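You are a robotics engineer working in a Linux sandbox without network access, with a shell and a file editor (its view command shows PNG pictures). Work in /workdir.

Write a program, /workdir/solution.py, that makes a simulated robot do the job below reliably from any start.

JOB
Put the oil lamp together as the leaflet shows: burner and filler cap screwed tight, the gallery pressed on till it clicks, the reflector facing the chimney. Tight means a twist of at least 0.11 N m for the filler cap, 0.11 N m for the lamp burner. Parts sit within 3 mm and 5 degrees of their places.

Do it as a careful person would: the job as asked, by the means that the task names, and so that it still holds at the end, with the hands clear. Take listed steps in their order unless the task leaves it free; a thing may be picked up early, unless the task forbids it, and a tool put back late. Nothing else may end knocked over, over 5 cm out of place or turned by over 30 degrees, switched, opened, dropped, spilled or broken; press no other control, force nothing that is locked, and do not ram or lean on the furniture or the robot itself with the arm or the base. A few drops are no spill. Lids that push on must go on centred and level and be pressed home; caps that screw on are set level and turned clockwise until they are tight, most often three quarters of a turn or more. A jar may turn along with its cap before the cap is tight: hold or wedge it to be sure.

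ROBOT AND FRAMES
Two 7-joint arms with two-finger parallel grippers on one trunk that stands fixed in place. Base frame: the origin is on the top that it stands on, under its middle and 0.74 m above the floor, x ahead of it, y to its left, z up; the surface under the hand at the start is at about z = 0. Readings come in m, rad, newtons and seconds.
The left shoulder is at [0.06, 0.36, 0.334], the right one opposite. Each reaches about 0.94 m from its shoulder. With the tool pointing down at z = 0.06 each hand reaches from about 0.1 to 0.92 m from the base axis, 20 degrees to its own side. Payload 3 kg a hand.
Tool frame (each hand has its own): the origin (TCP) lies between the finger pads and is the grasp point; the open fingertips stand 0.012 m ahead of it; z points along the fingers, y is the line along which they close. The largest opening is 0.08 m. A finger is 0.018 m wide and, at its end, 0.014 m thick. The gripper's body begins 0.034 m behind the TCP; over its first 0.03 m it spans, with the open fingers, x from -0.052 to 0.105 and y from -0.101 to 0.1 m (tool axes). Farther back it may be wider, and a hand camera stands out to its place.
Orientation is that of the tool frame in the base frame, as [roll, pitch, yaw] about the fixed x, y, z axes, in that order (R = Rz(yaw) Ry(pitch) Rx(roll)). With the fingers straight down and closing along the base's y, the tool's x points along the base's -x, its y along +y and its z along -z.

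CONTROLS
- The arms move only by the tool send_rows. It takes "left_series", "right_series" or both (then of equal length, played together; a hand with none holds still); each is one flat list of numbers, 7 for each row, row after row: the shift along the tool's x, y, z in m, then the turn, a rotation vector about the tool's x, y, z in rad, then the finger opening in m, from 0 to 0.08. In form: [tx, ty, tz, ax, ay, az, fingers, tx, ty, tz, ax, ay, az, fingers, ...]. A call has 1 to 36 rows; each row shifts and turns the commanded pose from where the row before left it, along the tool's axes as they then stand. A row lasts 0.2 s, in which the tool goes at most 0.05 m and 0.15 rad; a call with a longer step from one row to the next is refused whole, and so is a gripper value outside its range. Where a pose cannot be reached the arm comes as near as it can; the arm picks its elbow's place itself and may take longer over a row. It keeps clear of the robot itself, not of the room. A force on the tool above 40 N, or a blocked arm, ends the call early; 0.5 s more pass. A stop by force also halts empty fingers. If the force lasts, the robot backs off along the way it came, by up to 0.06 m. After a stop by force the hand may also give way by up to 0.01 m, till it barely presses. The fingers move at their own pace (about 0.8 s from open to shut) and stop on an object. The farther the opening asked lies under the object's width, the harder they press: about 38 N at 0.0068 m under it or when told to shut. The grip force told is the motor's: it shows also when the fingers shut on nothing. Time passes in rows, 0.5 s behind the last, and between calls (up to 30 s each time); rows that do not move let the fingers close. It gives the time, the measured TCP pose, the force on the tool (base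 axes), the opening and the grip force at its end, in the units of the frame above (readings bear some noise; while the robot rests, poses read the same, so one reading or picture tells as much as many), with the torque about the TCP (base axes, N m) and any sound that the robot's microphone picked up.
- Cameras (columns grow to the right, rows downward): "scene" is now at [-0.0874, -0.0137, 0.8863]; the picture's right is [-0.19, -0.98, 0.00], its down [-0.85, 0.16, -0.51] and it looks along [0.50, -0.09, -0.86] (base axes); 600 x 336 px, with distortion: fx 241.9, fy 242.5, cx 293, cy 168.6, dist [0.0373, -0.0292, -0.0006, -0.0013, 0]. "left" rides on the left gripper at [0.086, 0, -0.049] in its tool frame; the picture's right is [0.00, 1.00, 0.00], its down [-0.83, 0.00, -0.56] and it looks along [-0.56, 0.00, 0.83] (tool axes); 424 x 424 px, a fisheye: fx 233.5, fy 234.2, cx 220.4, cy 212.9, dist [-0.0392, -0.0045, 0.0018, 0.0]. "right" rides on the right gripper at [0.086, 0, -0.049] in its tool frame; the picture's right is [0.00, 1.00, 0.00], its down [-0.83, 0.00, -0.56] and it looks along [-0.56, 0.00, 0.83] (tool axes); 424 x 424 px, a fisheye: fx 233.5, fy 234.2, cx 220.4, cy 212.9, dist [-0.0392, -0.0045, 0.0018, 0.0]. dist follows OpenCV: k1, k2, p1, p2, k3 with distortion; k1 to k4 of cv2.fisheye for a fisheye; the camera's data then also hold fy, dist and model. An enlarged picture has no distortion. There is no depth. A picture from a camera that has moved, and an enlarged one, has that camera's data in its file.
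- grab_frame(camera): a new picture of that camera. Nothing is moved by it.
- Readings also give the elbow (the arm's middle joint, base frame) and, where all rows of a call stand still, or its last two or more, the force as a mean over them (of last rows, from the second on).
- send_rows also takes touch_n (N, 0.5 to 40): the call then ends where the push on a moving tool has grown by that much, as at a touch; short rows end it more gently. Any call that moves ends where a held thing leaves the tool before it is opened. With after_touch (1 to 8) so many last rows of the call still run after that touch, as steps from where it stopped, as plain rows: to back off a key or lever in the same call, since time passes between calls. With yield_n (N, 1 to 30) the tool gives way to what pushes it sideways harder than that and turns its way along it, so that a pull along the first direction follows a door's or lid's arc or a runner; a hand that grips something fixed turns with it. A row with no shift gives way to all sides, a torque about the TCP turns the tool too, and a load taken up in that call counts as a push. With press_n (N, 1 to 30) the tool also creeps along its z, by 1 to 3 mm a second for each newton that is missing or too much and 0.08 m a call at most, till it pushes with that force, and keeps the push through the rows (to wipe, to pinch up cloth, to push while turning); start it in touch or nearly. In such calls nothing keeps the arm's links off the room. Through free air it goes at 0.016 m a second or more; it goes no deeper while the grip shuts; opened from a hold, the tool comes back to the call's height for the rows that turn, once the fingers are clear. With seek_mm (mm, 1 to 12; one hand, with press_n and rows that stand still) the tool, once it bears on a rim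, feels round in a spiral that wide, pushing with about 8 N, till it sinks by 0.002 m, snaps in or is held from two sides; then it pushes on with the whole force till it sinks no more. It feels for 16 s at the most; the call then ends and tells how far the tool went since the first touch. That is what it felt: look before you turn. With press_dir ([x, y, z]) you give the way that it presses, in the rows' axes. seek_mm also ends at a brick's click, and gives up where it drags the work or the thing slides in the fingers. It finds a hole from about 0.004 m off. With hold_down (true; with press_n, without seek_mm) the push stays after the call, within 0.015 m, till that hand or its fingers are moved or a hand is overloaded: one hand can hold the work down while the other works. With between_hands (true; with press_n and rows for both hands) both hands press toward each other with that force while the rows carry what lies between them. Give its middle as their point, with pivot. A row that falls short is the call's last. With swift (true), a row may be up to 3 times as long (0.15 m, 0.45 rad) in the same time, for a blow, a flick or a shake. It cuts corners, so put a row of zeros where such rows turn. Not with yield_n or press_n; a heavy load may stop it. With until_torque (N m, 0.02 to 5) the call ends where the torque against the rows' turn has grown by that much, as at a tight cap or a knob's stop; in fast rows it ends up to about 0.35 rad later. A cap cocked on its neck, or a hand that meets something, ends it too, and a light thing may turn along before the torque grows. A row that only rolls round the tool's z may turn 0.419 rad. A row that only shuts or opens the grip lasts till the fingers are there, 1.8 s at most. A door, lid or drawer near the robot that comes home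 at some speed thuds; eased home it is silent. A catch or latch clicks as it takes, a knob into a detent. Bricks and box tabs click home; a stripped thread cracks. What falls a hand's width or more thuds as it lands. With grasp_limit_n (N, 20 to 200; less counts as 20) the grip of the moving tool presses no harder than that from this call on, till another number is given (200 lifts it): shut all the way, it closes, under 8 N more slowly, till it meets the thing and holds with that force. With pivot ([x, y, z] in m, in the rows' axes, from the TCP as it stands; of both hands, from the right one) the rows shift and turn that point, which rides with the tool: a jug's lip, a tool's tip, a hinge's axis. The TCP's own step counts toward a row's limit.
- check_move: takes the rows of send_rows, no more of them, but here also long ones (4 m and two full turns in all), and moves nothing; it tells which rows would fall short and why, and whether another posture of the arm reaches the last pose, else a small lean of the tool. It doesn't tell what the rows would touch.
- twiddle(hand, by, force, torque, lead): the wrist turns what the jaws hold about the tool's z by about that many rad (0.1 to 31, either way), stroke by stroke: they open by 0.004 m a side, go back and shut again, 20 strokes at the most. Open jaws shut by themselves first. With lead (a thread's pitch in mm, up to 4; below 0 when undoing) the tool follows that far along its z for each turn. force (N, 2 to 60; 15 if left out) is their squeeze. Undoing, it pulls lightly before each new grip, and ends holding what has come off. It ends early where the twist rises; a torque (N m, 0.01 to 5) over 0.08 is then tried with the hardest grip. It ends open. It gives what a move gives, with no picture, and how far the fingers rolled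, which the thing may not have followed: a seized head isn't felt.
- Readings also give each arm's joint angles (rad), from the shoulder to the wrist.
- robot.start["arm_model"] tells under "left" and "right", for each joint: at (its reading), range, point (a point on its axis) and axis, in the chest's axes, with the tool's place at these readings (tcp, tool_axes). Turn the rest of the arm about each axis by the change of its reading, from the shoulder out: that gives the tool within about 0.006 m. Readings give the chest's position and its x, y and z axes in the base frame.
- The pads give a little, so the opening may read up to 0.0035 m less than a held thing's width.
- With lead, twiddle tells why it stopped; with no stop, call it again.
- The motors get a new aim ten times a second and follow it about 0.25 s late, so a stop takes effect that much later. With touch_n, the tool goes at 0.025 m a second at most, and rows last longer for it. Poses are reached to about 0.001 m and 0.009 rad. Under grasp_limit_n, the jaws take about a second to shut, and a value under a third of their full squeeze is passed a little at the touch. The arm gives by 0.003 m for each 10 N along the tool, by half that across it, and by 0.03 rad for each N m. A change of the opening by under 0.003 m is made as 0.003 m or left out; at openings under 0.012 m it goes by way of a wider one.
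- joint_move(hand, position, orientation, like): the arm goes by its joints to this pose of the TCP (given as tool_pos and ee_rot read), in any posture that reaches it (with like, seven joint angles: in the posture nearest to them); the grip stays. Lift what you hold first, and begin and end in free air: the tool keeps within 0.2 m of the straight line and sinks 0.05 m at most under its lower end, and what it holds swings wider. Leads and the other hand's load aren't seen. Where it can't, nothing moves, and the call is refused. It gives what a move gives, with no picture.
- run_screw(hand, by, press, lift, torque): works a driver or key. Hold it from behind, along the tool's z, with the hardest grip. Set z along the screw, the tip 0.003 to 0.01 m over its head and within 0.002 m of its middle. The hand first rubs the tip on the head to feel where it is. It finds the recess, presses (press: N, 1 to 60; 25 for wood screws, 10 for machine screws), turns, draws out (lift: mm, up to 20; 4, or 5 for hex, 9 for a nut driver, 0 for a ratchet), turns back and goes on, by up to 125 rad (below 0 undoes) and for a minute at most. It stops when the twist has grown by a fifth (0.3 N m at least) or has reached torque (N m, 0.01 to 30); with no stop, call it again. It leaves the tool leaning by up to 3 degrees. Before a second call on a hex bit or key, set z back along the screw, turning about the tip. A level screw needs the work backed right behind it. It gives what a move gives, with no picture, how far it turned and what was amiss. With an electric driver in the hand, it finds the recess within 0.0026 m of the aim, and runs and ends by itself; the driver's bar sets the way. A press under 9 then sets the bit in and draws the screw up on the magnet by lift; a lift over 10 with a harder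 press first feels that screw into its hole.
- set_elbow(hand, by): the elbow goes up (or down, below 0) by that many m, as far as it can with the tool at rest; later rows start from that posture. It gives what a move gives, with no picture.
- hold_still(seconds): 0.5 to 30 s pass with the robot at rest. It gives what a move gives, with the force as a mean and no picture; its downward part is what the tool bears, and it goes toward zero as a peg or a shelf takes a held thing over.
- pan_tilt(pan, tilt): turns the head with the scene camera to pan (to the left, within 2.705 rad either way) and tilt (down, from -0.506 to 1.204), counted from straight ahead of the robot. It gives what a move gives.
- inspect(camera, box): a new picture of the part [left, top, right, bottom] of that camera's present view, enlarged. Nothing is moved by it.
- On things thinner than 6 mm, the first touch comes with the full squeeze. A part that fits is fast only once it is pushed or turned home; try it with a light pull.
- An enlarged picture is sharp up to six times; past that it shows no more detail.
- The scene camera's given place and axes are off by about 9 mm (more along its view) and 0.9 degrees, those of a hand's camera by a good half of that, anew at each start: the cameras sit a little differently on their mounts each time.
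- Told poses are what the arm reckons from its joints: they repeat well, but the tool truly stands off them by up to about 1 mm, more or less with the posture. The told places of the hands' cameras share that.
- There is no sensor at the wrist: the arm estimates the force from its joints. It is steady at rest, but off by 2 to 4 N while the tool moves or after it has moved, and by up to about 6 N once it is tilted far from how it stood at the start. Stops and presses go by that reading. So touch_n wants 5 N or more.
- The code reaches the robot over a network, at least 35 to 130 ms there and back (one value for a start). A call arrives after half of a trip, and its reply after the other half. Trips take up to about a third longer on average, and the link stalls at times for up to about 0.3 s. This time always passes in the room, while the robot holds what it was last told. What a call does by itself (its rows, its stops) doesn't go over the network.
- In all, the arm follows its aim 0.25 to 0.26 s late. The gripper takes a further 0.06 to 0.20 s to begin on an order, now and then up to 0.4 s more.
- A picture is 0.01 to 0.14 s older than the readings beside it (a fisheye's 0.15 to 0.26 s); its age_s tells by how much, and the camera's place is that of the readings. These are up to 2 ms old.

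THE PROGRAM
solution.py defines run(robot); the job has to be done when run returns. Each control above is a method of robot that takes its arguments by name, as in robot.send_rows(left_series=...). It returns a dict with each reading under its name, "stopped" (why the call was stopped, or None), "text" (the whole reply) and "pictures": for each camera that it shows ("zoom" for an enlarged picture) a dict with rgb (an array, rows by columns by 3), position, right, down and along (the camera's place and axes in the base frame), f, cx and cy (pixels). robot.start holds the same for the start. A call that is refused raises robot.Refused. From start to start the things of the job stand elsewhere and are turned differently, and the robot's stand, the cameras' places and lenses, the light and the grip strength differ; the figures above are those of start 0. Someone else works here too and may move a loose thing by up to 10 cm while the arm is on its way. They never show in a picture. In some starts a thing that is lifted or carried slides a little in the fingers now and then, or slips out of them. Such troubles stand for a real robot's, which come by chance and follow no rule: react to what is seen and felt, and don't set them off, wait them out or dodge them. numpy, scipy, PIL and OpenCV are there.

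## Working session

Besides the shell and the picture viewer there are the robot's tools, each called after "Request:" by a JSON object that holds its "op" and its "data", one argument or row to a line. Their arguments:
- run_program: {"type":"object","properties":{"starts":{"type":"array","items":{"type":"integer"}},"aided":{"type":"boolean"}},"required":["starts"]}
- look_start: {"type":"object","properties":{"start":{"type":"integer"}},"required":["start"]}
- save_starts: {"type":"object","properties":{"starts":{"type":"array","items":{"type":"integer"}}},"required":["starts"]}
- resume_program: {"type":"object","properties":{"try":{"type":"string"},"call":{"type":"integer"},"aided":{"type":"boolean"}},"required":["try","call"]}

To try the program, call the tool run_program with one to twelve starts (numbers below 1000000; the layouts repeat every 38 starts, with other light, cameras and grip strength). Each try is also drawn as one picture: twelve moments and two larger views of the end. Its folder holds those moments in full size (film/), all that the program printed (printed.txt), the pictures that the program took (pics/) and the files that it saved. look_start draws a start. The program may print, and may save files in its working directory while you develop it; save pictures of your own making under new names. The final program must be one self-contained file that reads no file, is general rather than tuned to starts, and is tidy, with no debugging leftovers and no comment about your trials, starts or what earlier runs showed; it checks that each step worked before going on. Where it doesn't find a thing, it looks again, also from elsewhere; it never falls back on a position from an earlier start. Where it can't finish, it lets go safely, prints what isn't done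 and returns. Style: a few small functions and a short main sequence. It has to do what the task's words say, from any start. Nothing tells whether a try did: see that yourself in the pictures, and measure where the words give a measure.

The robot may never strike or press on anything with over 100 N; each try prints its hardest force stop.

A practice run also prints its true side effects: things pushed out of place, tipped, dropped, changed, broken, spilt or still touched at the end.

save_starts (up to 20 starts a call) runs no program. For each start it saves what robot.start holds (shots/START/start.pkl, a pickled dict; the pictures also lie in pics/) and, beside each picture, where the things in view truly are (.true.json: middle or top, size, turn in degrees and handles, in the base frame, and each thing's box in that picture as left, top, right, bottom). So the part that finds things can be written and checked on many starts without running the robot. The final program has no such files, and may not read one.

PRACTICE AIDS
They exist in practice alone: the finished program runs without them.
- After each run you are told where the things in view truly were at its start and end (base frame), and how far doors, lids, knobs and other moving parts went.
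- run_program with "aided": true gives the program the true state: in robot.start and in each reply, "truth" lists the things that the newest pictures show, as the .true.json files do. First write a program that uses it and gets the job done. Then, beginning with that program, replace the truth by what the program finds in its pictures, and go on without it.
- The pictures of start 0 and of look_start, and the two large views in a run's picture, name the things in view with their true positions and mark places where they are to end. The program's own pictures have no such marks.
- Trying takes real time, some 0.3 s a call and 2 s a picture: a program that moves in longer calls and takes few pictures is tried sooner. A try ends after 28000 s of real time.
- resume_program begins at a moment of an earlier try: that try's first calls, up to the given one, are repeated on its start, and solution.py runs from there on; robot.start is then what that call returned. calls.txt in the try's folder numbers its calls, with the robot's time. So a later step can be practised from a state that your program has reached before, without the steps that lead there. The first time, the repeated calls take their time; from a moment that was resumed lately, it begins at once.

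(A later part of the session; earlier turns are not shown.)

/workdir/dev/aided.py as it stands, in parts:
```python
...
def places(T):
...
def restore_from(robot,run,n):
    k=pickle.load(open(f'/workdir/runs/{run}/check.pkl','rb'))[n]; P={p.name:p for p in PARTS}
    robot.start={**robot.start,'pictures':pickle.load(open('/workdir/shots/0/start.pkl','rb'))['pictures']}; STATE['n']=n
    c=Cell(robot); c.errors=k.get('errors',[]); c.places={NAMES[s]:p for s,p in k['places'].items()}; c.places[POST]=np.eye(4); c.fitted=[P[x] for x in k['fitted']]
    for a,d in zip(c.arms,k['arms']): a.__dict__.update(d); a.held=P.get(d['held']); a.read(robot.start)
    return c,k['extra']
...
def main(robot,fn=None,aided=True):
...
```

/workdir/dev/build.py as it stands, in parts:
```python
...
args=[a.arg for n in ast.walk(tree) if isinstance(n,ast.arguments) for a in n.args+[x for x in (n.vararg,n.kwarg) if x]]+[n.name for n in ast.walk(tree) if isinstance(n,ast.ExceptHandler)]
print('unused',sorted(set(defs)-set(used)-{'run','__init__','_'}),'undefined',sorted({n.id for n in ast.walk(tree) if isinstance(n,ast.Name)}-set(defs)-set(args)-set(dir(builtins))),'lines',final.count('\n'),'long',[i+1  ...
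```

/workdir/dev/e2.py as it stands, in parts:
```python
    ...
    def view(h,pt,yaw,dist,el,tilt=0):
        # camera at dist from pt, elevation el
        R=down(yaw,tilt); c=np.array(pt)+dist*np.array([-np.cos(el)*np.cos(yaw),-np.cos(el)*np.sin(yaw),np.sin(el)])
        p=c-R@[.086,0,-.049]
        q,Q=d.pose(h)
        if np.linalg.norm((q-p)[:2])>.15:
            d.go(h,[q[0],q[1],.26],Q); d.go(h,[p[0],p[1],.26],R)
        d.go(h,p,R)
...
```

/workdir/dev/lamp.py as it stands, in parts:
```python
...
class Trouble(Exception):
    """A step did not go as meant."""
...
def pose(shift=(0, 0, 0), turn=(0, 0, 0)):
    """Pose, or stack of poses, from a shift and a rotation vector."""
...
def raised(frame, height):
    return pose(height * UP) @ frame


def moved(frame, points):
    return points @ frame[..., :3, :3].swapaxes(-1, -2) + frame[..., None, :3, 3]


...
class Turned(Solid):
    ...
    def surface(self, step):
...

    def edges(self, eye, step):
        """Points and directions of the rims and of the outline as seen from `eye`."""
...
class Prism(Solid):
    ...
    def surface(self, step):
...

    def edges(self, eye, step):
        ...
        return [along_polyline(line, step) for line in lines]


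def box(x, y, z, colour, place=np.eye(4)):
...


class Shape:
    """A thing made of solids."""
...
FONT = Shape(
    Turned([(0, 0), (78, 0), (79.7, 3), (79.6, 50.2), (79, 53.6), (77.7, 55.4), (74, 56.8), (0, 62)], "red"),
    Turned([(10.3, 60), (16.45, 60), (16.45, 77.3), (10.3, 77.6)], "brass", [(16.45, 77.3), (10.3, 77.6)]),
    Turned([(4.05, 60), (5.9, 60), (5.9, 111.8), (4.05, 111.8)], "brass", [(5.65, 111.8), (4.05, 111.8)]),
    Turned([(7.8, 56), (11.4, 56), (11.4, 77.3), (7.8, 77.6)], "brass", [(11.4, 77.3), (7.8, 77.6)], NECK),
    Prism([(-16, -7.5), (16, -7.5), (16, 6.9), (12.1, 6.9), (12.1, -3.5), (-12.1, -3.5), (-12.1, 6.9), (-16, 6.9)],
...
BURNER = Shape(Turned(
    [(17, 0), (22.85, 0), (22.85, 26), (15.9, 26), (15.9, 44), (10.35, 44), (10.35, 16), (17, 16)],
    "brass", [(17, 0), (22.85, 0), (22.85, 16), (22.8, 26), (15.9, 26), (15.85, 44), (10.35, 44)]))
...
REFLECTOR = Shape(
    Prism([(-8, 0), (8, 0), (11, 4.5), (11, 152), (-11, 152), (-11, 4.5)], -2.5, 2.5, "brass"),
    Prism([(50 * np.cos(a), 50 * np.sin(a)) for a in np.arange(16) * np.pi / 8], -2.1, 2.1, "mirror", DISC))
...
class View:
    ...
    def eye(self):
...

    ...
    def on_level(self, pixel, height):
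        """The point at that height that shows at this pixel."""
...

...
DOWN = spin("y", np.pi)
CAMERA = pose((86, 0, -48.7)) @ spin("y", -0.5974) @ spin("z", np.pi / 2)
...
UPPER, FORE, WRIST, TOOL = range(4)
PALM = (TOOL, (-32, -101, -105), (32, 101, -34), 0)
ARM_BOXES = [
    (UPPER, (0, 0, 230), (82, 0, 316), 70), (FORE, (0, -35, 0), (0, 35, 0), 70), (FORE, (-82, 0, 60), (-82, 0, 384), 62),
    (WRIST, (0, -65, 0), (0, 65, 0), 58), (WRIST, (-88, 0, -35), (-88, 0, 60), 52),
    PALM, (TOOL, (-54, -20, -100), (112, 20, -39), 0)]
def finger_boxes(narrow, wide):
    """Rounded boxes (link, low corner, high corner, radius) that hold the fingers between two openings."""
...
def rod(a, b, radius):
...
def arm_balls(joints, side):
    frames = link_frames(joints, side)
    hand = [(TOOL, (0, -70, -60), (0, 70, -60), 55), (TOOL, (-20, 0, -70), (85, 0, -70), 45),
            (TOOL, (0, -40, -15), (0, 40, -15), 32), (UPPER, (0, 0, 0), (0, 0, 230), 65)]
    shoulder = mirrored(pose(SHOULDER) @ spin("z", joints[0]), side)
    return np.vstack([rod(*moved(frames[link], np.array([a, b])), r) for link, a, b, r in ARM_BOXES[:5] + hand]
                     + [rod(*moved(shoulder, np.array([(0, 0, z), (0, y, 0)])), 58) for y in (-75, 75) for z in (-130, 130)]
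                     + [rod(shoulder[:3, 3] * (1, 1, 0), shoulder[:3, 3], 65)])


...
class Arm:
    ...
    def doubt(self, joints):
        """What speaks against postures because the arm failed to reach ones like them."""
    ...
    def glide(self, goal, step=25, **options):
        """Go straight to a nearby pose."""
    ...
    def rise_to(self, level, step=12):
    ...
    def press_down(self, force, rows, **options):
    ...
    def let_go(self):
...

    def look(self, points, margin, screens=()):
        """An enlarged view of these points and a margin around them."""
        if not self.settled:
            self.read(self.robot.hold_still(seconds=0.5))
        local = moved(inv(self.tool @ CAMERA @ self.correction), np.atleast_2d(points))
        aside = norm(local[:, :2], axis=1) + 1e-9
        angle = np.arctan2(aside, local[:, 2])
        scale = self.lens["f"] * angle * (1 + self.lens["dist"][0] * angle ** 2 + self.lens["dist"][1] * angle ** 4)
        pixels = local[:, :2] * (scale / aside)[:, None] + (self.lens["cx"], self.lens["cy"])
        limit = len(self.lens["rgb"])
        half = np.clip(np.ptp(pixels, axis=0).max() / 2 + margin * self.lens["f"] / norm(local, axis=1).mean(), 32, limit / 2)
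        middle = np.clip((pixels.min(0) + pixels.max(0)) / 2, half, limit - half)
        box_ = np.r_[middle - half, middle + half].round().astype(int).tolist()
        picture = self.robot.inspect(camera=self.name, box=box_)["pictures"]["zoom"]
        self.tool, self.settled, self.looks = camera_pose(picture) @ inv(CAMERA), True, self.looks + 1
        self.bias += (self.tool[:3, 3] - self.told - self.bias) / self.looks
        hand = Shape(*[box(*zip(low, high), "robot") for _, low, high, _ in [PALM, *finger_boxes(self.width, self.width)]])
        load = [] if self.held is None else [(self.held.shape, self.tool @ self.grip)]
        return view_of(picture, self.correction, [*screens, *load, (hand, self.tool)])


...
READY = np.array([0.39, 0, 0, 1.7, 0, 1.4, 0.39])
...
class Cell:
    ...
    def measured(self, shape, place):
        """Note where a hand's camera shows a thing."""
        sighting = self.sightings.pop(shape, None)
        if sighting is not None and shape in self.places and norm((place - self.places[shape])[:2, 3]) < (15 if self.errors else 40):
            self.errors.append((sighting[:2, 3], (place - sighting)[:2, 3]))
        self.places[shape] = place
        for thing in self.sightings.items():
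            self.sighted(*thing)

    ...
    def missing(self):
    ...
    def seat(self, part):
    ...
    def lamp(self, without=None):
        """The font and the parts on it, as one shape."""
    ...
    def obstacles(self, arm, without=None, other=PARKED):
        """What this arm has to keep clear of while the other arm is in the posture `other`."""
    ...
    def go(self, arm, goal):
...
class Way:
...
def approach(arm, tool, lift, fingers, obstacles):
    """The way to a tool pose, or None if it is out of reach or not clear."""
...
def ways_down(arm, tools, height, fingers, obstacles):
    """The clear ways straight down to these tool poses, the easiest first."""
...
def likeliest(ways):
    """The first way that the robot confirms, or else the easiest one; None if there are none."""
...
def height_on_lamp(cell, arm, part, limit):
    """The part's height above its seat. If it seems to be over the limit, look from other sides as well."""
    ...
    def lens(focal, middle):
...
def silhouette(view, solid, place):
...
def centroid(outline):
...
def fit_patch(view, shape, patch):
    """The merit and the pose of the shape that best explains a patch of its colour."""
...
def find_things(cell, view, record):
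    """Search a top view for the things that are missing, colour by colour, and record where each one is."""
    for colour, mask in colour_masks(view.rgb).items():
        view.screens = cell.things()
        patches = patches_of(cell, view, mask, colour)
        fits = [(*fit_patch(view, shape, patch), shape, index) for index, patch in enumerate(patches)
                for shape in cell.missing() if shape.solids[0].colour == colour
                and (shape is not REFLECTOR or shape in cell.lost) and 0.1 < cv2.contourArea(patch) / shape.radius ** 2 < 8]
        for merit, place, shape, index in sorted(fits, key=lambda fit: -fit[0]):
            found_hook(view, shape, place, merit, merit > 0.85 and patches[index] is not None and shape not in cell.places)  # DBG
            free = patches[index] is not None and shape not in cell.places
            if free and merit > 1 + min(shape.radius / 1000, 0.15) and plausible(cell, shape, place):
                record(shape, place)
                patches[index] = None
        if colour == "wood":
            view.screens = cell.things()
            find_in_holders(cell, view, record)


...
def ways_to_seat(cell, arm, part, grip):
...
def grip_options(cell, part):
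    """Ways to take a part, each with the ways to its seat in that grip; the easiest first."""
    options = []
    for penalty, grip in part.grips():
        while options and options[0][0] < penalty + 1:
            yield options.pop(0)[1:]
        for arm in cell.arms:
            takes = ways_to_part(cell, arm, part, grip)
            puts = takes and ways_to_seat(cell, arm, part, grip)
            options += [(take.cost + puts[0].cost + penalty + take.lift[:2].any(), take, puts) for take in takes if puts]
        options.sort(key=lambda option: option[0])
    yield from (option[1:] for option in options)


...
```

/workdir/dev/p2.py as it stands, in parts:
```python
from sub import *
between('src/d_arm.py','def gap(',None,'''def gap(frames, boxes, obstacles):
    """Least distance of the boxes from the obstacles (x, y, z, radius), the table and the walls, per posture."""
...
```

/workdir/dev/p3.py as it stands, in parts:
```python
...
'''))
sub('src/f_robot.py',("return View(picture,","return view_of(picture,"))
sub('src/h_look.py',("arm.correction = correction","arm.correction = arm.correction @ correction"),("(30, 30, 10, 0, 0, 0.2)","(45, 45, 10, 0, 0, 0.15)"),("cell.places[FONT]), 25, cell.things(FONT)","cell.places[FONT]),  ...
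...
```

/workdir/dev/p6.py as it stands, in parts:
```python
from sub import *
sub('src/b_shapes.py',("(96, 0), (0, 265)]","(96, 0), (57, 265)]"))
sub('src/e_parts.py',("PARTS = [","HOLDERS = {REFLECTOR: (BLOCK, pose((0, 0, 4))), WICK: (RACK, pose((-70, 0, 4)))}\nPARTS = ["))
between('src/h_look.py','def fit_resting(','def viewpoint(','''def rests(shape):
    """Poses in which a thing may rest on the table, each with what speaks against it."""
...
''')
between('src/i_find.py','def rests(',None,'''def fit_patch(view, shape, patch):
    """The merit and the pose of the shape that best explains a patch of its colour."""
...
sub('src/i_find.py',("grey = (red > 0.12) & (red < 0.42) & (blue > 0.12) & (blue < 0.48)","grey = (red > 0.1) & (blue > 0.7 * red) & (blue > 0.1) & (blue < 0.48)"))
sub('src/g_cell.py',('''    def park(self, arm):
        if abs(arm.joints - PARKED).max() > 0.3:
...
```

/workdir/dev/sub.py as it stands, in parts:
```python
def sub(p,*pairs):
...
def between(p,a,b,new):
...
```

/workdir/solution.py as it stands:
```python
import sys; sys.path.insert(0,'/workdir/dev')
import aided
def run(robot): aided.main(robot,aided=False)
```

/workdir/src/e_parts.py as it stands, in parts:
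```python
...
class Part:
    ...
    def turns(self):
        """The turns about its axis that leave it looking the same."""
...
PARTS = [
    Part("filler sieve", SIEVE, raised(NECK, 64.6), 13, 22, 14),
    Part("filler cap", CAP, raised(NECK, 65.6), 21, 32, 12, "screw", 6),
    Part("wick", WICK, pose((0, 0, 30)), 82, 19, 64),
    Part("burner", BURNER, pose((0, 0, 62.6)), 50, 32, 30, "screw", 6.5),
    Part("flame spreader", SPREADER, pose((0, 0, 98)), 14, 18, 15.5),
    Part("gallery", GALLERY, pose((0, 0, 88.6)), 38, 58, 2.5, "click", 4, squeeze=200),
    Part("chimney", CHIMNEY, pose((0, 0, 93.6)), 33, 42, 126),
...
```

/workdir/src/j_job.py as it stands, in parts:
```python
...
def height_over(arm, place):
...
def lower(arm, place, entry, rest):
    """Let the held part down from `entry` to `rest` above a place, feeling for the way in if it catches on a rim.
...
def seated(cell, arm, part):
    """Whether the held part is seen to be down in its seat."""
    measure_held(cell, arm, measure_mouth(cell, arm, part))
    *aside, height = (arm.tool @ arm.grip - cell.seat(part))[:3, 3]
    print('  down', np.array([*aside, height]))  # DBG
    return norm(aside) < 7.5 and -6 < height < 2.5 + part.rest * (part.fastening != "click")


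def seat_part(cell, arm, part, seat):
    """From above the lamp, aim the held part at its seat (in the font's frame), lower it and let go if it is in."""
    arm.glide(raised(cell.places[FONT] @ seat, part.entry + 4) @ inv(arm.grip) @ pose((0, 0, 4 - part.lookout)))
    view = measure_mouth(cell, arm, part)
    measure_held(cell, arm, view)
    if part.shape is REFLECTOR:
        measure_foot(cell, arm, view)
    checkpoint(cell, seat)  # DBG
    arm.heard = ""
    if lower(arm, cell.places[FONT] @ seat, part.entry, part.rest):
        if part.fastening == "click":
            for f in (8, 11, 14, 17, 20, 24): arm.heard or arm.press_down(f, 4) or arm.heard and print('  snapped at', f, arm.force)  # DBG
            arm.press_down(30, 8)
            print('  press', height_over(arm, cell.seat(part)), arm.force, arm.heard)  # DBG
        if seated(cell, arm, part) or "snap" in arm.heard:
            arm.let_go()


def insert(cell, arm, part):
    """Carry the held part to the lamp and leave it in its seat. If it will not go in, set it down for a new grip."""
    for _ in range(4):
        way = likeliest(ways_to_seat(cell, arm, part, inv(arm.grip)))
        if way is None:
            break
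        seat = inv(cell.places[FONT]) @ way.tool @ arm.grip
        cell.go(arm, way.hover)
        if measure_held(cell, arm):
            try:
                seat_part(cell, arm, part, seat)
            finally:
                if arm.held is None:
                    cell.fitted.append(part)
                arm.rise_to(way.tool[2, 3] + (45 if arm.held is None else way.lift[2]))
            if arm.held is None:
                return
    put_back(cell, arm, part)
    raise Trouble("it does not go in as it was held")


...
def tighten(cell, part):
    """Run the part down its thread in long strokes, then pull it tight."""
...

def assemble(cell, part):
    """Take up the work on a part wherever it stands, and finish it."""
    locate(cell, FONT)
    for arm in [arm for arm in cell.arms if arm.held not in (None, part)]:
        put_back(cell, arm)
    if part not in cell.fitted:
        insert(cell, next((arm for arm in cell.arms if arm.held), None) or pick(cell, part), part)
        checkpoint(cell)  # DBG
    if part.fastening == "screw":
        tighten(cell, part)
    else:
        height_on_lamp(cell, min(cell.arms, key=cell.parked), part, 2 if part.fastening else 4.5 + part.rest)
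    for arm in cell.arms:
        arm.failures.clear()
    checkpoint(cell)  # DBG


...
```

```bash
cd /workdir; for r in 027_start194 032_start215 032_start220 033_start224; do grep -B3 -A1 "snap None" runs/$r/out.txt | cut -c1-150; echo; done; grep -h "^  press" runs/0{2[4-9],3}*/out.txt | awk '{printf "%.1f ", $2}'; echo; grep -h -B2 "snap None" runs/0{27,32,35}*/out.txt | grep -E "seek|  in " | cut -c1-80; grep -h "^gallery .* cost" runs/0{2[4-9],3}*/out.txt | awk '{print $6}' | sort | uniq -c
```

```text
  @ 406
  over [-0.72  0.02 41.76]
  in 410 [-0.72  0.02  1.  ] [ 1.  -2.2 -0.3] False
  ! 417 653.2 snap None [ 0.98  0.24  0.03  2.45 -0.01  0.44 -0.57] [319.9 -50.1 103.6] [-4.2  6.5 28.9]
  press -0.2820283365485352 [-4.2  6.5 28.9] snap

  over [ 0.4  -0.25 41.48]
  in 541 [-0.75  0.31 18.1 ] [ 2.8 -0.9  1.8] True
  seek 542 [ 0.49 -0.81  1.4 ] [ 2.1 -1.6  1.4] it sank and bears ag
  ! 549 935.9 snap None [ 1.23  0.21 -0.    2.43 -0.04  0.8  -0.08] [209.  -39.6 106. ] [-1.4  8.9 27.7]
  press -0.0006937519296741357 [-1.4  8.9 27.7] snap

  @ 510
  over [-0.35 -0.07 42.34]
  in 514 [-0.1  -0.57  0.47] [2.  1.1 1.2] True
  ! 521 783.4 snap None [ 0.92 -0.08  0.15  2.94  0.05  0.27 -0.53] [223.2  69.5 103.3] [-2.8  9.9 28.9]
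  press -1.4243558546785948 [-2.8  9.9 28.9] snap

  over [-0.71 -0.12 41.96]
  in 821 [-0.68  0.34 17.61] [ 1.5 -1.2  5.2] True
  seek 822 [-0.29 -1.05  0.68] [ 4.2 -1.1  5.9] it sank and bears ag
  ! 829 1474.7 snap None [ 0.77  0.22  0.13  2.64  0.05 -0.01 -0.15] [356.7 -16.4 105.2] [ 0.5  5.8 28.5]
  press -0.8043708819401303 [ 0.5  5.8 28.5] snap

-1.6 -0.5 -4.2 -2.1 -1.3 -1.4 -1.2 -1.0 -0.3 -1.4 -9.5 -1.6 -0.5 -4.0 -3.6 -1.1 -2.2 -1.6 -0.1 -1.0 -0.0 -2.5 -5.0 -1.4 -0.9 -1.2 -0.4 -0.8 -6.8 -2.0 -0.0 -7.7 -1.3 -5.7 -0.3 -1.8 -1.1 -3.5 -1.3 -0.3 -2.0 -0.9 
  in 410 [-0.72  0.02  1.  ] [ 1.  -2.2 -0.3] False
  in 436 [ 0.03  0.55 17.03] [ 1.6 -0.2  0.9] True
  seek 437 [ 1.01 -0.56 -0.07] [-0.4  0.4  1.3] it sank and bears ag
  in 408 [ 0.72  0.19 17.43] [-1.5  2.  -1.3] True
  seek 409 [-0.72  0.63  0.24] [-1.4 -0.4  0.4] it sank and bears ag
  in 379 [ 0.79  0.32 17.49] [-0.4  0.4  0.5] True
  seek 380 [ 0.14 -0.31  0.98] [1.2 1.2 1. ] it sank and bears ag
  in 548 [-0.42  0.55 17.43] [-2.2  1.2  0.6] True
  seek 549 [ 0.99 -0.81  1.13] [-2.2  2.   2.9] it sank and bears ag
  in 396 [ 0.03 -0.06  1.  ] [-0.6  0.6  2.9] False
  in 382 [-0.19 -0.38  1.  ] [-1.3 -1.  -2. ] False
  in 407 [-0.26 -0.07  1.  ] [ 0.3 -0.2 -0.6] False
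  in 406 [ 0.56 -0.47 16.94] [ 0.3 -1.1  2. ] True
  seek 407 [-0.13  0.86  0.42] [1.5 1.4 2.2]  it sank and bears a
  in 414 [-0.47 -0.24  1.  ] [1.1 0.7 0.1] False
  in 641 [-0.18 -0.06  1.  ] [-0.1  3.3  0.4] False
  in 478 [0.   0.04 1.  ] [0.5 2.5 3.7] False
  in 541 [-0.75  0.31 18.1 ] [ 2.8 -0.9  1.8] True
  seek 542 [ 0.49 -0.81  1.4 ] [ 2.1 -1.6  1.4] it sank and bears ag
  in 819 [ 1.07  0.39 17.86] [1.3 0.1 1.2] True
  seek 820 [ 0.21  1.55 -0.53] [2.  0.8 1.9]  it sank and bears a
  in 541 [-0.82 -0.3  17.45] [-0.4  0.7 -0.4] True
  seek 542 [-0.65 -0.04  0.15] [-0.6  1.9  3.1] it sank and bears ag
  in 514 [-0.1  -0.57  0.47] [2.  1.1 1.2] True
  in 461 [-0.13 -0.35 17.77] [-0.1 -0.1  1.4] True
  seek 462 [ 0.3  -0.41  1.26] [ 0.5 -1.5  0.1] it sank and bears ag
  in 444 [ 0.06 -0.56 16.55] [-1.5  0.8  0.4] True
  seek 445 [-1.21 -1.54 -0.06] [-2.1  0.4  1.1] it sank and bears ag
  in 424 [-0.54 -0.27  1.  ] [-0.3  0.8  0.8] False
  in 429 [ 0.31 -0.02  1.  ] [-0.1 -0.8  1.2] False
  in 425 [-1.08 -1.99 17.97] [-0.4 -0.6  1.4] True
  seek 426 [-0.82 -0.28  1.46] [-0.8 -1.   3.4]  it sank and bears a
  in 397 [0.43 0.05 1.  ] [-0.7  0.3  2. ] False
  in 418 [-0.07 -0.82  1.04] [0.4 0.5 0.3] True
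  in 422 [ 0.45 -0.58 17.65] [0.8 0.8 0.9] True
  seek 423 [-0.88  1.66  0.84] [0.  1.  1.7] it sank and bears ag
  in 438 [0.44 0.29 1.  ] [-0.9  0.5  1.2] False
  in 420 [-0.05 -0.1  18.  ] [0.1 1.8 0.2] True
  seek 421 [-0.8  -1.08  1.09] [0.8 1.4 4.3] it sank and bears ag
  in 420 [0.18 0.43 1.  ] [-0.1 -0.1 -0.8] False
  in 505 [ 0.52 -0.4   1.28] [2.9 0.1 0. ] True
     40 0.0
     10 0.3
```

```bash
cd /workdir/dev; grep -h "^  ! " ../runs/*/out.txt | awk '{print $4}' | sort | uniq -c | sort -rn | head; grep -c "snap None" ../runs/035*/out.txt | head -3; cat > /tmp/e.py <<'EOF'
from sub import *
sub('src/j_job.py',
('''    return norm(aside) < 7.5 and -6 < height < 2.5 + part.rest * (part.fastening != "click")
''','''    return norm(aside) < 7.5 and -6 < height < 2.5 + part.rest
'''),
('''def assemble(cell, part):''','''def clicked(cell):
    return any("snap" in arm.heard for arm in cell.arms)


def press_home(cell, part):
    """Press on the part's rim with both fingertips until it clicks."""
    opening, over_rim = part.width - 12, pose((0, 0, part.shape.surface[:, 2].max() + 15)) @ DOWN
    way = likeliest([way for arm in sorted(cell.arms, key=cell.parked) for way in ways_down(
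        arm, cell.seat(part) @ part.turns() @ over_rim, 30, finger_boxes(opening, 80), cell.obstacles(arm, part.shape))[:6]])
    if way is None:
        raise Trouble("there is no room to press it")
    arm, tool = way.arm, inv(cell.seat(part)) @ way.tool
    cell.go(arm, way.hover)
    height_on_lamp(cell, arm, part, part.rest + 2)
    try:
        cell.go(arm, way.hover)
        arm.opening = opening
        arm.glide(cell.seat(part) @ tool, step=5)
        arm.glide(raised(arm.tool, -6), step=2, touch_n=6)
        print('  rim', arm.name, (arm.tool - cell.seat(part))[:3, 3], arm.force, arm.width, way.cost)  # DBG
        for f in (14, 17, 20, 24, 27)[:STATE.get('steps', 5)]: clicked(cell) or arm.press_down(f, 4) or clicked(cell) and print('  snapped at', f, arm.force)  # DBG
        arm.press_down(30, 8)
        print('  press', (arm.tool - cell.seat(part))[:3, 3], arm.force, arm.torque, arm.heard)  # DBG
        if not clicked(cell):
            arm.glide(raised(arm.tool, -15), step=0.6, touch_n=36)
    finally:
        arm.rise_to(way.tool[2, 3] + 30)
    if not clicked(cell):
        raise Trouble("it does not click")


def assemble(cell, part):'''),
('''    if part.fastening == "screw":
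        tighten(cell, part)
    else:
        height_on_lamp(cell, min(cell.arms, key=cell.parked), part, 2 if part.fastening else 4.5 + part.rest)
''','''    if part.fastening == "click" and not clicked(cell):
        press_home(cell, part)
    if part.fastening == "screw":
        tighten(cell, part)
    else:
        height_on_lamp(cell, min(cell.arms, key=cell.parked), part, 4.5 + part.rest)
'''))
between('src/j_job.py','''    arm.heard = ""
    if lower(''','def insert(','''    if lower(arm, cell.places[FONT] @ seat, part.entry, part.rest) and seated(cell, arm, part):
        arm.let_go()


''')
sub('src/e_parts.py',('38, 58, 2.5, "click", 4, squeeze=200)','38, 58, 2.5, "click", 1)'))
EOF
PYTHONPATH=.:$PYTHONPATH python3 /tmp/e.py; python3 build.py; python3 show.py ../runs/035_start236 | tr ' ' '\n' | grep -n gallery | head -20; python3 sh.py 3 1 035_start236:$(python3 show.py ../runs/035_start236 | tr ' ' '\n' | grep gallery | cut -d: -f1 | sed -n '1p;2p;$p' | sed 's/$/r/' | paste -sd,)
```

```text
    133 None
     51 snap
     29 filler
     19 lamp
      4 flame
      4 chimney
      3 thud
      2 round
      1 thud,
      1 oil
../runs/035_start227/out.txt:1
../runs/035_start228/out.txt:1
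../runs/035_start229/out.txt:1
unused [] undefined [] lines 1731 long [137, 750, 785, 802, 829, 863, 1330, 1542]
125:124:loose/gallery@397
126:125:held/gallery@408
129:128:held/gallery@413
132:131:held/gallery@432
135:134:fitted/gallery@437
```

View /workdir/pics/a.png

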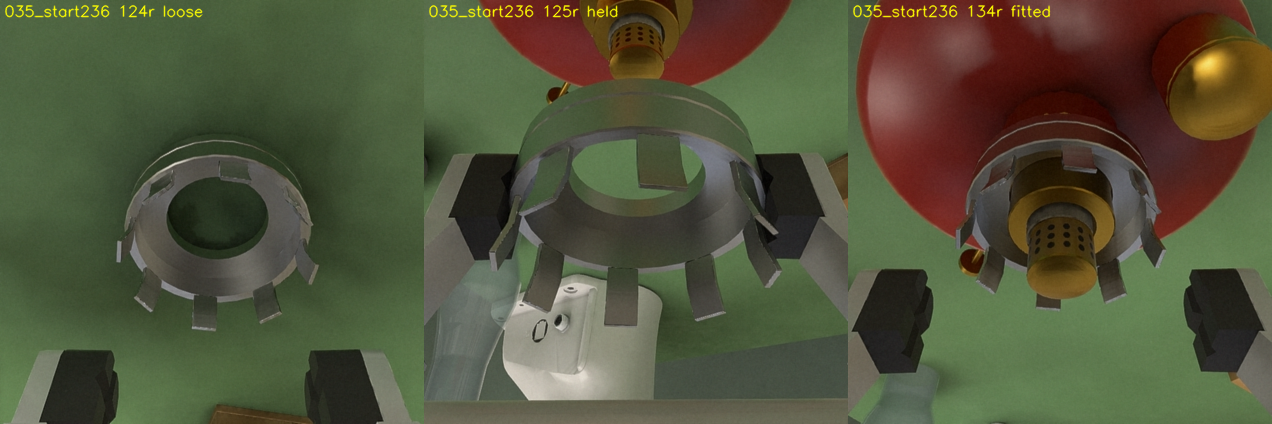

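```bash
cd /workdir/dev; cat > /tmp/e.py <<'EOF'
from sub import *
between('src/j_job.py','''    if lower(arm, cell.places[FONT] @ seat, part.entry, part.rest) and''','def insert(','''    arm.heard = ""
    if lower(arm, cell.places[FONT] @ seat, part.entry, part.rest):
        if part.fastening == "click":
            arm.press_down(30, 8)
            print('  press', height_over(arm, cell.seat(part)), arm.force, arm.heard)  # DBG
        if seated(cell, arm, part) or "snap" in arm.heard:
            arm.let_go()


''')
between('src/j_job.py','def clicked(cell):','def assemble(','''def press_home(cell, part):
    """Press on the part with both fingertips, which cannot slide off it, a little harder until it clicks."""
    opening, tools = part.width - 12, raised(cell.seat(part), 42) @ part.turns() @ DOWN
    way = likeliest([way for arm in sorted(cell.arms, key=cell.parked)
                     for way in ways_down(arm, tools, 15, finger_boxes(opening, 80), cell.obstacles(arm))[:6]])
    if way is None:
        raise Trouble("there is no room to press it")
    arm = way.arm
    cell.go(arm, way.hover)
    arm.opening = opening
    try:
        arm.glide(way.tool, step=5)
        arm.glide(raised(arm.tool, -20), step=2, touch_n=6)
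        print('  rim', arm.name, (arm.tool - cell.seat(part))[:3, 3], arm.force, arm.width, way.cost)  # DBG
        arm.glide(raised(arm.tool, -15), step=0.5, touch_n=33)
        print('  push', (arm.tool - cell.seat(part))[:3, 3], arm.force, arm.torque, arm.heard, arm.stopped)  # DBG
    finally:
        arm.rise_to(way.tool[2, 3] + 15)
    if "snap" not in arm.heard:
        raise Trouble("it does not click")


''')
sub('src/j_job.py',('''    if part.fastening == "click" and not clicked(cell):
''','''    if part.fastening == "click" and not any("snap" in arm.heard for arm in cell.arms):
'''))
sub('src/e_parts.py',('38, 58, 2.5, "click", 1)','38, 58, 2.5, "click", 1, squeeze=200)'))
EOF
PYTHONPATH=.:$PYTHONPATH python3 /tmp/e.py; python3 build.py; cat > x6.py <<'EOF'
"""practice only: the fingertip press"""
import sys; sys.path.insert(0,'/workdir/dev')
import aided; from aided import *
def body(robot):
    cell,seat=restore_from(robot._r,'035_start236',413); part=PARTS[5]; arm=next(a for a in cell.arms if a.held)
    print(lower(arm,cell.places[FONT]@seat,part.entry,part.rest),seated(cell,arm,part),arm.heard)
    arm.let_go(); cell.fitted.append(part); arm.rise_to(arm.tool[2,3]+45)
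    assemble(cell,part)
def run(robot): aided.main(robot,body,aided=False)
EOF
cp x6.py ../solution.py; sed -n '412,414p' ../runs/035_start236/calls.txt | cut -c1-150
```

```text
unused [] undefined [] lines 1727 long [137, 750, 785, 802, 829, 863, 1330, 1542]
412 678.5 s inspect
413 681.1 s inspect
414 684.9 s send_rows
```

Request:
{"op": "resume_program", "data": {
  "try": "035_start236",
  "call": 413,
  "aided": true
}}

```text
start 236: the program ran to its end; ended at 704 s after 17 calls; force stops 0; side effects: none; picture: runs/036_start236/film.png
truly, at the start (base frame, m): oil lamp font middle [0.287, 0.102, 0.056], turned 14.0 degrees; filler sieve middle [0.414, 0.263, 0.011], turned 88.0 degrees; round wick middle [0.35, 0.39, 0.045], turned -94.0 degrees; flame spreader middle [0.425, 0.143, 0.014], turned -78.0 degrees; glass chimney middle [0.042, -0.138, 0.075], turned 99.0 degrees; lamp reflector middle [0.374, -0.22, 0.097], turned -66.0 degrees; filler cap middle [0.292, 0.496, 0.013], turned 123.0 degrees; lamp burner middle [0.261, 0.332, 0.022], turned 43.0 degrees; chimney gallery middle [0.257, -0.103, 0.013], turned -61.0 degrees; lamp leaflet middle [0.663, 0.052, 0.133], turned -81.0 degrees; lamp parts rack middle [0.345, 0.32, 0.008], turned -94.0 degrees; slotted block middle [0.377, -0.218, 0.018], turned -66.0 degrees
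truly, at the end (base frame, m): oil lamp font middle [0.287, 0.102, 0.056], turned 14.0 degrees; filler sieve middle [0.354, 0.112, 0.076], turned 109.0 degrees; round wick middle [0.298, 0.098, 0.071], turned -164.0 degrees; flame spreader middle [0.298, 0.098, 0.112], turned -146.0 degrees; glass chimney middle [0.042, -0.138, 0.075], turned 99.0 degrees; lamp reflector middle [0.374, -0.22, 0.097], turned -66.0 degrees; filler cap middle [0.354, 0.112, 0.079], turned 71.0 degrees; lamp burner middle [0.298, 0.098, 0.085], turned -169.0 degrees; chimney gallery middle [0.298, 0.098, 0.102], turned -122.0 degrees; lamp parts rack middle [0.345, 0.32, 0.008], turned -94.0 degrees; slotted block middle [0.377, -0.218, 0.018], turned -66.0 degrees; lamp leaflet middle [0.663, 0.052, 0.133], turned -81.0 degrees
real 135 cpu 13 calls 413
```

```bash
cd /workdir; cat runs/036_start236/out.txt | cut -c1-220; cat runs/036_start236/calls.txt | tail -20
```

```text
  aim [ 0.59  0.56 -0.01]
  aim [ 0.63 -0.23 -0.31]
  in 413 [ 0.35 -0.3  17.81] [0.1 1.5 0. ] True
  ! 413 691.7 snap stopped in row 5 (left hand): it sank and bears again, or is held from [ 0.83 -0.03  0.    2.87  0.    0.3  -1.15] [298.2  98.  103.6] [0.4 1.4 1.1]
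  seek 413 [-0.6  -0.81  0.1 ] [0.4 1.4 1.1] it sank and bears ag
  wide ([-0.8, -0.3, -2.6], 0.82) ([-0.8, -0.3, -3.0], 0.82) 330
  near [ 0.18  0.02 -0.24  4.25] [ 0.09 -0.1  -0.06  4.44] 0.8 364
  held 1 ([-0.1, -0.0, -0.0, 1.1], 0.63) ([-1.0, 0.0, 1.1, 0.4], 0.7) ([-1.0, 0.0, 1.1, 0.7], 0.7)
  down [-0.3  -1.52 -1.15]
True True snap
  wide ([0.0, 0.3, -0.9], 0.75) ([0.0, 0.3, -1.3], 0.75) 311
  near [ 0.36 -0.3  -0.02 -0.05] [ 0.03 -0.06 -0.06  0.19] 0.81 664
  fitted [-0.18 -0.23 -0.58  3.38 -1.    0.  ] 0.69 
  @ 413
411 677.2 s inspect
412 678.5 s inspect
413 681.1 s inspect
414 682.1 s send_rows
415 683.1 s hold_still
416 683.2 s inspect
417 683.9 s send_rows
418 685.0 s hold_still
419 685.0 s inspect
420 687.7 s send_rows
421 691.7 s send_rows
422 692.7 s hold_still
423 692.8 s inspect
424 694.7 s inspect
425 697.0 s inspect
426 700.3 s send_rows
427 701.7 s send_rows
428 702.7 s hold_still
429 702.8 s inspect
430 704.1 s inspect
```

```bash
cd /workdir/dev; sed -i 's/lower(arm,cell.places\[FONT\]@seat,/lower(arm,pose((-.5,-.9,0))@cell.places[FONT]@seat,/' x6.py; cp x6.py ../solution.py
```

```text
(no output)
```

Request:
{"op": "resume_program", "data": {
  "try": "035_start236",
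  "call": 413,
  "aided": true
}}

```text
start 236: the program ran to its end; ended at 714 s after 23 calls; force stops 0; side effects: none; picture: runs/037_start236/film.png
truly, at the start (base frame, m): oil lamp font middle [0.287, 0.102, 0.056], turned 14.0 degrees; filler sieve middle [0.414, 0.263, 0.011], turned 88.0 degrees; round wick middle [0.35, 0.39, 0.045], turned -94.0 degrees; flame spreader middle [0.425, 0.143, 0.014], turned -78.0 degrees; glass chimney middle [0.042, -0.138, 0.075], turned 99.0 degrees; lamp reflector middle [0.374, -0.22, 0.097], turned -66.0 degrees; filler cap middle [0.292, 0.496, 0.013], turned 123.0 degrees; lamp burner middle [0.261, 0.332, 0.022], turned 43.0 degrees; chimney gallery middle [0.257, -0.103, 0.013], turned -61.0 degrees; lamp leaflet middle [0.663, 0.052, 0.133], turned -81.0 degrees; lamp parts rack middle [0.345, 0.32, 0.008], turned -94.0 degrees; slotted block middle [0.377, -0.218, 0.018], turned -66.0 degrees
truly, at the end (base frame, m): oil lamp font middle [0.287, 0.102, 0.056], turned 14.0 degrees; round wick middle [0.298, 0.098, 0.071], turned -164.0 degrees; flame spreader middle [0.298, 0.098, 0.112], turned -146.0 degrees; glass chimney middle [0.042, -0.138, 0.075], turned 99.0 degrees; lamp reflector middle [0.374, -0.22, 0.097], turned -66.0 degrees; filler cap middle [0.354, 0.112, 0.079], turned 71.0 degrees; lamp burner middle [0.298, 0.098, 0.085], turned -169.0 degrees; chimney gallery middle [0.298, 0.098, 0.102], turned -122.0 degrees; lamp parts rack middle [0.345, 0.32, 0.008], turned -94.0 degrees; slotted block middle [0.377, -0.218, 0.018], turned -66.0 degrees; lamp leaflet middle [0.663, 0.052, 0.133], turned -81.0 degrees
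real 134 cpu 13 calls 413
```

```bash
cd /workdir; cat runs/037_start236/out.txt | cut -c1-260
```

```text
  aim [ 0.33  0.65 -0.21]
  aim [ 0.38 -0.44 -0.52]
  in 413 [ 0.12 -0.39  1.49] [0.1 2.2 0.3] True
  wide ([-0.7, -0.3, -1.2], 0.79) ([-0.7, -0.3, -1.6], 0.79) 334
  near [ 0.23  0.02 -0.24  3.31] [ 0.13  0.11 -0.1  -1.64] 0.8 379
  held 1 ([-0.0, 0.0, -0.0, 0.9], 0.62) ([-1.0, 0.0, 1.2, 2.0], 0.7) ([-0.9, 0.1, 1.2, 6.6], 0.7)
  down [-0.16 -2.13  0.31]
True True 
  rim left [ 0.14  0.22 39.82] [0.8 1.5 1.5] 45.8 0.6681613237030316
  ! 413 710.2 snap stopped in row 26 (left hand): the force on the tool changed by as muc [ 0.82 -0.12  0.02  2.87  0.01  0.39 -0.63] [298.2  97.7 127.4] [0.  0.2 4.6]
  push [ 0.14  0.12 38.62] [0.  0.2 4.6] [-0.05  0.1  -0.04] snap stopped in row 26 (left hand): the force on the tool changed by as much as was asked; the commanded pose now lies on the row's line, as far along as the tool got
  wide ([-0.2, -0.1, -2.2], 0.75) ([-0.3, -0.1, -2.7], 0.75) 300
  near [ 0.37  0.04 -0.01  1.07] [ 0.03  0.01 -0.   -0.25] 0.81 630
  fitted [ 0.2  -0.26  1.26  1.67  0.66  0.  ] 0.67 
  @ 413
```

```bash
cd /workdir/dev; sed -i 's/arm.glide(raised(arm.tool, -15), step=0.5, touch_n=33)/arm.glide(raised(arm.tool, -17), step=0.5, touch_n=33)/' ../src/j_job.py; python3 build.py; awk 'length>120{print NR": "length": "$0}' final.py
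```

```text
unused [] undefined [] lines 1727 long [137, 750, 785, 802, 829, 863, 1330, 1542]
137: 126:                 facing = np.c_[points[:, :2] @ eye[:2] / corner[0] - corner[0], eye[2] - points[:, 2]] @ np.transpose(normals)
536: 121:     (UPPER, (0, 0, 230), (82, 0, 316), 70), (FORE, (0, -35, 0), (0, 35, 0), 70), (FORE, (-82, 0, 60), (-82, 0, 384), 62),
558: 122:     *[rod((60, y, 0), (60, y, 334), 72) for y in (-360, 360)], *[rod((-60, y, 0), (50, y, 0), 100) for y in (-360, 360)]])
567: 124:                      + [rod(*moved(shoulder, np.array([(0, 0, z), (0, y, 0)])), 58) for y in (-75, 75) for z in (-130, 130)]
750: 126:         half = np.clip(np.ptp(pixels, axis=0).max() / 2 + margin * self.lens["f"] / norm(local, axis=1).mean(), 32, limit / 2)
756: 123:         hand = Shape(*[box(*zip(low, high), "robot") for _, low, high, _ in [PALM, *finger_boxes(self.width, self.width)]])
772: 124:     scatter = random.dirichlet([0.5] * 3, 150) @ [*ends, READY] + random.normal(size=(150, 7)) * random.random((150, 1)) / 2
785: 127:     costs = 0.5 + strides + (low[:, None] + low) * norm(tips[:, None, :2] - tips[:, :2], axis=2) / 100 + doubt[:, None] + doubt
802: 126:         costs[a, b] = costs[b, a] = costs[a, b] + 1e6 * (dips or (room < needed).any()) + np.exp((8 - room.clip(0)) / 8).sum()
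829: 133:         if sighting is not None and shape in self.places and norm((place - self.places[shape])[:2, 3]) < (15 if self.errors else 40):
863: 126:         lost = [(self.lamp() if shape is FONT else shape, self.lost[shape]) for shape in self.missing() if shape in self.lost]
1026: 121:     for offset, roll in (((20, -60, -270), -2.6), ((-30, 60, -180), -1.3), ((-30, 60, -270), 0), ((20, -60, -180), 1.3)):
1220: 121:             here, there = (view.on_level(centroid(outline), level) for outline in (silhouette(view, body, place), patch))
1241: 123:     """Whether a thing can rest there: on the table, beside the font and the robot, and not where it was sought in vain."""
1267: 124:                 and (shape is not REFLECTOR or shape in cell.lost) and 0.1 < cv2.contourArea(patch) / shape.radius ** 2 < 8]
1329: 122:     """The clear ways to these tool poses: from above or, for a leaning tool with room for its load, along the fingers."""
1330: 128:     along = [approach(arm, tool, -65 * tool[:3, 2], fingers + load, obstacles) for tool in tools if load and tool[2, 2] > -0.85]
1355: 121:             options += [(take.cost + puts[0].cost + penalty + take.lift[:2].any(), take, puts) for take in takes if puts]
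1542: 131:         ways += [replace(way, cost=way.cost + penalty + 60 / room[index]) for way in ways_down(arm, tools, 60, fingers, obstacles)]
```

```bash
cd /workdir/dev; cat > /tmp/e.py <<'EOF'
from sub import *
sub('src/b_shapes.py',
('''                facing = np.c_[points[:, :2] @ eye[:2] / corner[0] - corner[0], eye[2] - points[:, 2]] @ np.transpose(normals)
                found.append((points[facing.prod(1) < 0], directions[facing.prod(1) < 0]))
''','''                sights = np.c_[points[:, :2] @ eye[:2] / corner[0] - corner[0], eye[2] - points[:, 2]]
                outermost = (sights @ np.transpose(normals)).prod(1) < 0
                found.append((points[outermost], directions[outermost]))
'''))
sub('src/d_arm.py',
('''    (UPPER, (0, 0, 230), (82, 0, 316), 70), (FORE, (0, -35, 0), (0, 35, 0), 70), (FORE, (-82, 0, 60), (-82, 0, 384), 62),
''','''    (UPPER, (0, 0, 230), (82, 0, 316), 70),
    (FORE, (0, -35, 0), (0, 35, 0), 70), (FORE, (-82, 0, 60), (-82, 0, 384), 62),
'''),
('''72) for y in (-360, 360)], *[rod((-60''','''72) for y in (-360, 360)],
    *[rod((-60'''),
('''    return np.vstack([rod(*moved(frames[link], np.array([a, b])), r) for link, a, b, r in ARM_BOXES[:5] + hand]
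                     + [rod(*moved(shoulder, np.array([(0, 0, z), (0, y, 0)])), 58) for y in (-75, 75) for z in (-130, 130)]
                     + [rod(shoulder[:3, 3] * (1, 1, 0), shoulder[:3, 3], 65)])
''','''    rods = [(frames[link], *rest) for link, *rest in ARM_BOXES[:5] + hand] + [(shoulder, (0, 0, -334), (0, 0, 0), 65)]
    rods += [(shoulder, (0, 0, z), (0, y, 0), 58) for y in (-75, 75) for z in (-130, 130)]
    return np.vstack([rod(*moved(frame, np.array([a, b])), radius) for frame, a, b, radius in rods])
'''))
sub('src/f_robot.py',
('''        local = moved(inv(self.tool @ CAMERA @ self.correction), np.atleast_2d(points))
        aside = norm(local[:, :2], axis=1) + 1e-9
        angle = np.arctan2(aside, local[:, 2])
        scale = self.lens["f"] * angle * (1 + self.lens["dist"][0] * angle ** 2 + self.lens["dist"][1] * angle ** 4)
        pixels = local[:, :2] * (scale / aside)[:, None] + (self.lens["cx"], self.lens["cy"])
        limit = len(self.lens["rgb"])
        half = np.clip(np.ptp(pixels, axis=0).max() / 2 + margin * self.lens["f"] / norm(local, axis=1).mean(), 32, limit / 2)
        middle = np.clip((pixels.min(0) + pixels.max(0)) / 2, half, limit - half)
        box_ = np.r_[middle - half, middle + half].round().astype(int).tolist()
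        picture = self.robot.inspect(camera=self.name, box=box_)["pictures"]["zoom"]
''','''        picture = self.robot.inspect(camera=self.name, box=self.window(points, margin))["pictures"]["zoom"]
'''),
('''    def look(self, points, margin, screens=()):
''','''    def window(self, points, margin):
        """The square of the fisheye picture that holds these points and a margin around them."""
        local = moved(inv(self.tool @ CAMERA @ self.correction), np.atleast_2d(points))
        focal, (k1, k2, *_), limit = self.lens["f"], self.lens["dist"], len(self.lens["rgb"])
        aside = norm(local[:, :2], axis=1) + 1e-9
        angle = np.arctan2(aside, local[:, 2])
        scale = focal * angle * (1 + k1 * angle ** 2 + k2 * angle ** 4)
        pixels = local[:, :2] * (scale / aside)[:, None] + (self.lens["cx"], self.lens["cy"])
        half = np.clip(np.ptp(pixels, axis=0).max() / 2 + margin * focal / norm(local, axis=1).mean(), 32, limit / 2)
        middle = np.clip((pixels.min(0) + pixels.max(0)) / 2, half, limit - half)
        return np.r_[middle - half, middle + half].round().astype(int).tolist()

    def look(self, points, margin, screens=()):
'''),
('''        hand = Shape(*[box(*zip(low, high), "robot") for _, low, high, _ in [PALM, *finger_boxes(self.width, self.width)]])
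''','''        fingers = finger_boxes(self.width, self.width)
        hand = Shape(*[box(*zip(low, high), "robot") for _, low, high, _ in [PALM, *fingers]])
'''))
sub('src/g_cell.py',
('''    scatter = random.dirichlet([0.5] * 3, 150) @ [*ends, READY] + random.normal(size=(150, 7)) * random.random((150, 1)) / 2
''','''    scatter = random.dirichlet([0.5] * 3, 150) @ [*ends, READY]
    scatter += random.normal(size=(150, 7)) * random.random((150, 1)) / 2
'''),
('''    costs = 0.5 + strides + (low[:, None] + low) * norm(tips[:, None, :2] - tips[:, :2], axis=2) / 100 + doubt[:, None] + doubt
''','''    costs = 0.5 + strides + (low[:, None] + low) * cdist(tips[:, :2], tips[:, :2]) / 100 + doubt[:, None] + doubt
'''),
('''        costs[a, b] = costs[b, a] = costs[a, b] + 1e6 * (dips or (room < needed).any()) + np.exp((8 - room.clip(0)) / 8).sum()
        checked[a, b] = checked[b, a] = True
''','''        costs[[a, b], [b, a]] += 1e6 * (dips or (room < needed).any()) + np.exp((8 - room.clip(0)) / 8).sum()
        checked[[a, b], [b, a]] = True
'''),
('''        sighting = self.sightings.pop(shape, None)
        if sighting is not None and shape in self.places and norm((place - self.places[shape])[:2, 3]) < (15 if self.errors else 40):
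''','''        sighting, plausible_error = self.sightings.pop(shape, None), 15 if self.errors else 40
        if sighting is not None and shape in self.places and norm((place - self.places[shape])[:2, 3]) < plausible_error:
'''),
('''        lost = [(self.lamp() if shape is FONT else shape, self.lost[shape]) for shape in self.missing() if shape in self.lost]
''','''        lost = [(self.lamp() if shape is FONT else shape, self.lost[shape])
                for shape in self.missing() if shape in self.lost]
'''))
sub('src/g_cell.py',('plausible_error','limit'))
sub('src/h_look.py',
('''    for offset, roll in (((20, -60, -270), -2.6), ((-30, 60, -180), -1.3), ((-30, 60, -270), 0), ((20, -60, -180), 1.3)):
''','''    for *offset, roll in ((20, -60, -270, -2.6), (-30, 60, -180, -1.3), (-30, 60, -270, 0), (20, -60, -180, 1.3)):
'''))
sub('src/i_find.py',
('''            here, there = (view.on_level(centroid(outline), level) for outline in (silhouette(view, body, place), patch))
''','''            here, there = (view.on_level(centroid(hull), level) for hull in (silhouette(view, body, place), patch))
'''),
('''"""Whether a thing can rest there: on the table, beside the font and the robot, and not where it was sought in vain."""''',
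 '''"""Whether a thing can rest there: on the table, clear of font and robot, and not where it was sought in vain."""'''),
('''        fits = [(*fit_patch(view, shape, patch), shape, index) for index, patch in enumerate(patches)
                for shape in cell.missing() if shape.solids[0].colour == colour
                and (shape is not REFLECTOR or shape in cell.lost) and 0.1 < cv2.contourArea(patch) / shape.radius ** 2 < 8]
''','''        shapes = [shape for shape in cell.missing()
                  if shape.solids[0].colour == colour and (shape is not REFLECTOR or shape in cell.lost)]
        fits = [(*fit_patch(view, shape, patch), shape, index) for index, patch in enumerate(patches)
                for shape in shapes if 0.1 < cv2.contourArea(patch) / shape.radius ** 2 < 8]
'''))
sub('src/j_job.py',
('''    """The clear ways to these tool poses: from above or, for a leaning tool with room for its load, along the fingers."""
    along = [approach(arm, tool, -65 * tool[:3, 2], fingers + load, obstacles) for tool in tools if load and tool[2, 2] > -0.85]
''','''    """The clear ways to tool poses: from above or, for a leaning tool with room for its load, along the fingers."""
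    along = [approach(arm, tool, -65 * tool[:3, 2], fingers + load, obstacles)
             for tool in tools if load and tool[2, 2] > -0.85]
'''),
('''            puts = takes and ways_to_seat(cell, arm, part, grip)
            options += [(take.cost + puts[0].cost + penalty + take.lift[:2].any(), take, puts) for take in takes if puts]
''','''            puts = takes and ways_to_seat(cell, arm, part, grip)
            if puts:
                options += [(take.cost + puts[0].cost + penalty + take.lift[:2].any(), take, puts) for take in takes]
'''),
('''        ways += [replace(way, cost=way.cost + penalty + 60 / room[index]) for way in ways_down(arm, tools, 60, fingers, obstacles)]
''','''        ways += [replace(way, cost=way.cost + penalty + 60 / room[index])
                 for way in ways_down(arm, tools, 60, fingers, obstacles)]
'''))
EOF
cp lamp.py /tmp/lamp_old.py; PYTHONPATH=.:$PYTHONPATH python3 /tmp/e.py; sed -i 's/len(l)>125/len(l)>120/' build.py; python3 build.py; python3 - <<'EOF'
import sys; sys.path[:0]=['/tmp','/workdir/dev']
import lamp as A, lamp_old as B, numpy as np
for s in (1,-1):
    a,b=A.arm_balls(A.READY,s),B.arm_balls(A.READY,s); print(a.shape,b.shape,abs(np.sort(a,0)-np.sort(b,0)).max())
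e=np.array([100,50,200.]); print(abs(A.BURNER.edges(e,1)[0]-B.BURNER.edges(e,1)[0]).max())
EOF
python3 t7.py "(0,)"; cp final.py ../solution.py; grep -n "print\|DBG\|STATE" final.py
```

```text
unused [] undefined [] lines 1740 long []
(112, 4) (112, 4) 5.684341886080802e-14
(112, 4) (112, 4) 5.684341886080802e-14
0.0
0 r0.3/0.2/1.2 l0.0/0.1/0.6 [l2.1] l0.0/0.0/0.4 l0.0/0.1/0.3 [l3.8] l0.0/0.1/0.7 l0.0/0.5/0.9 r0.3/0.7/0.6 r1.1/1.1/0.4 18
1722:            print(f"{name}: {trouble}")
1740:    print("Not done: " + ", ".join(part.name for part in to_do) if to_do else "The lamp is put together.")
```

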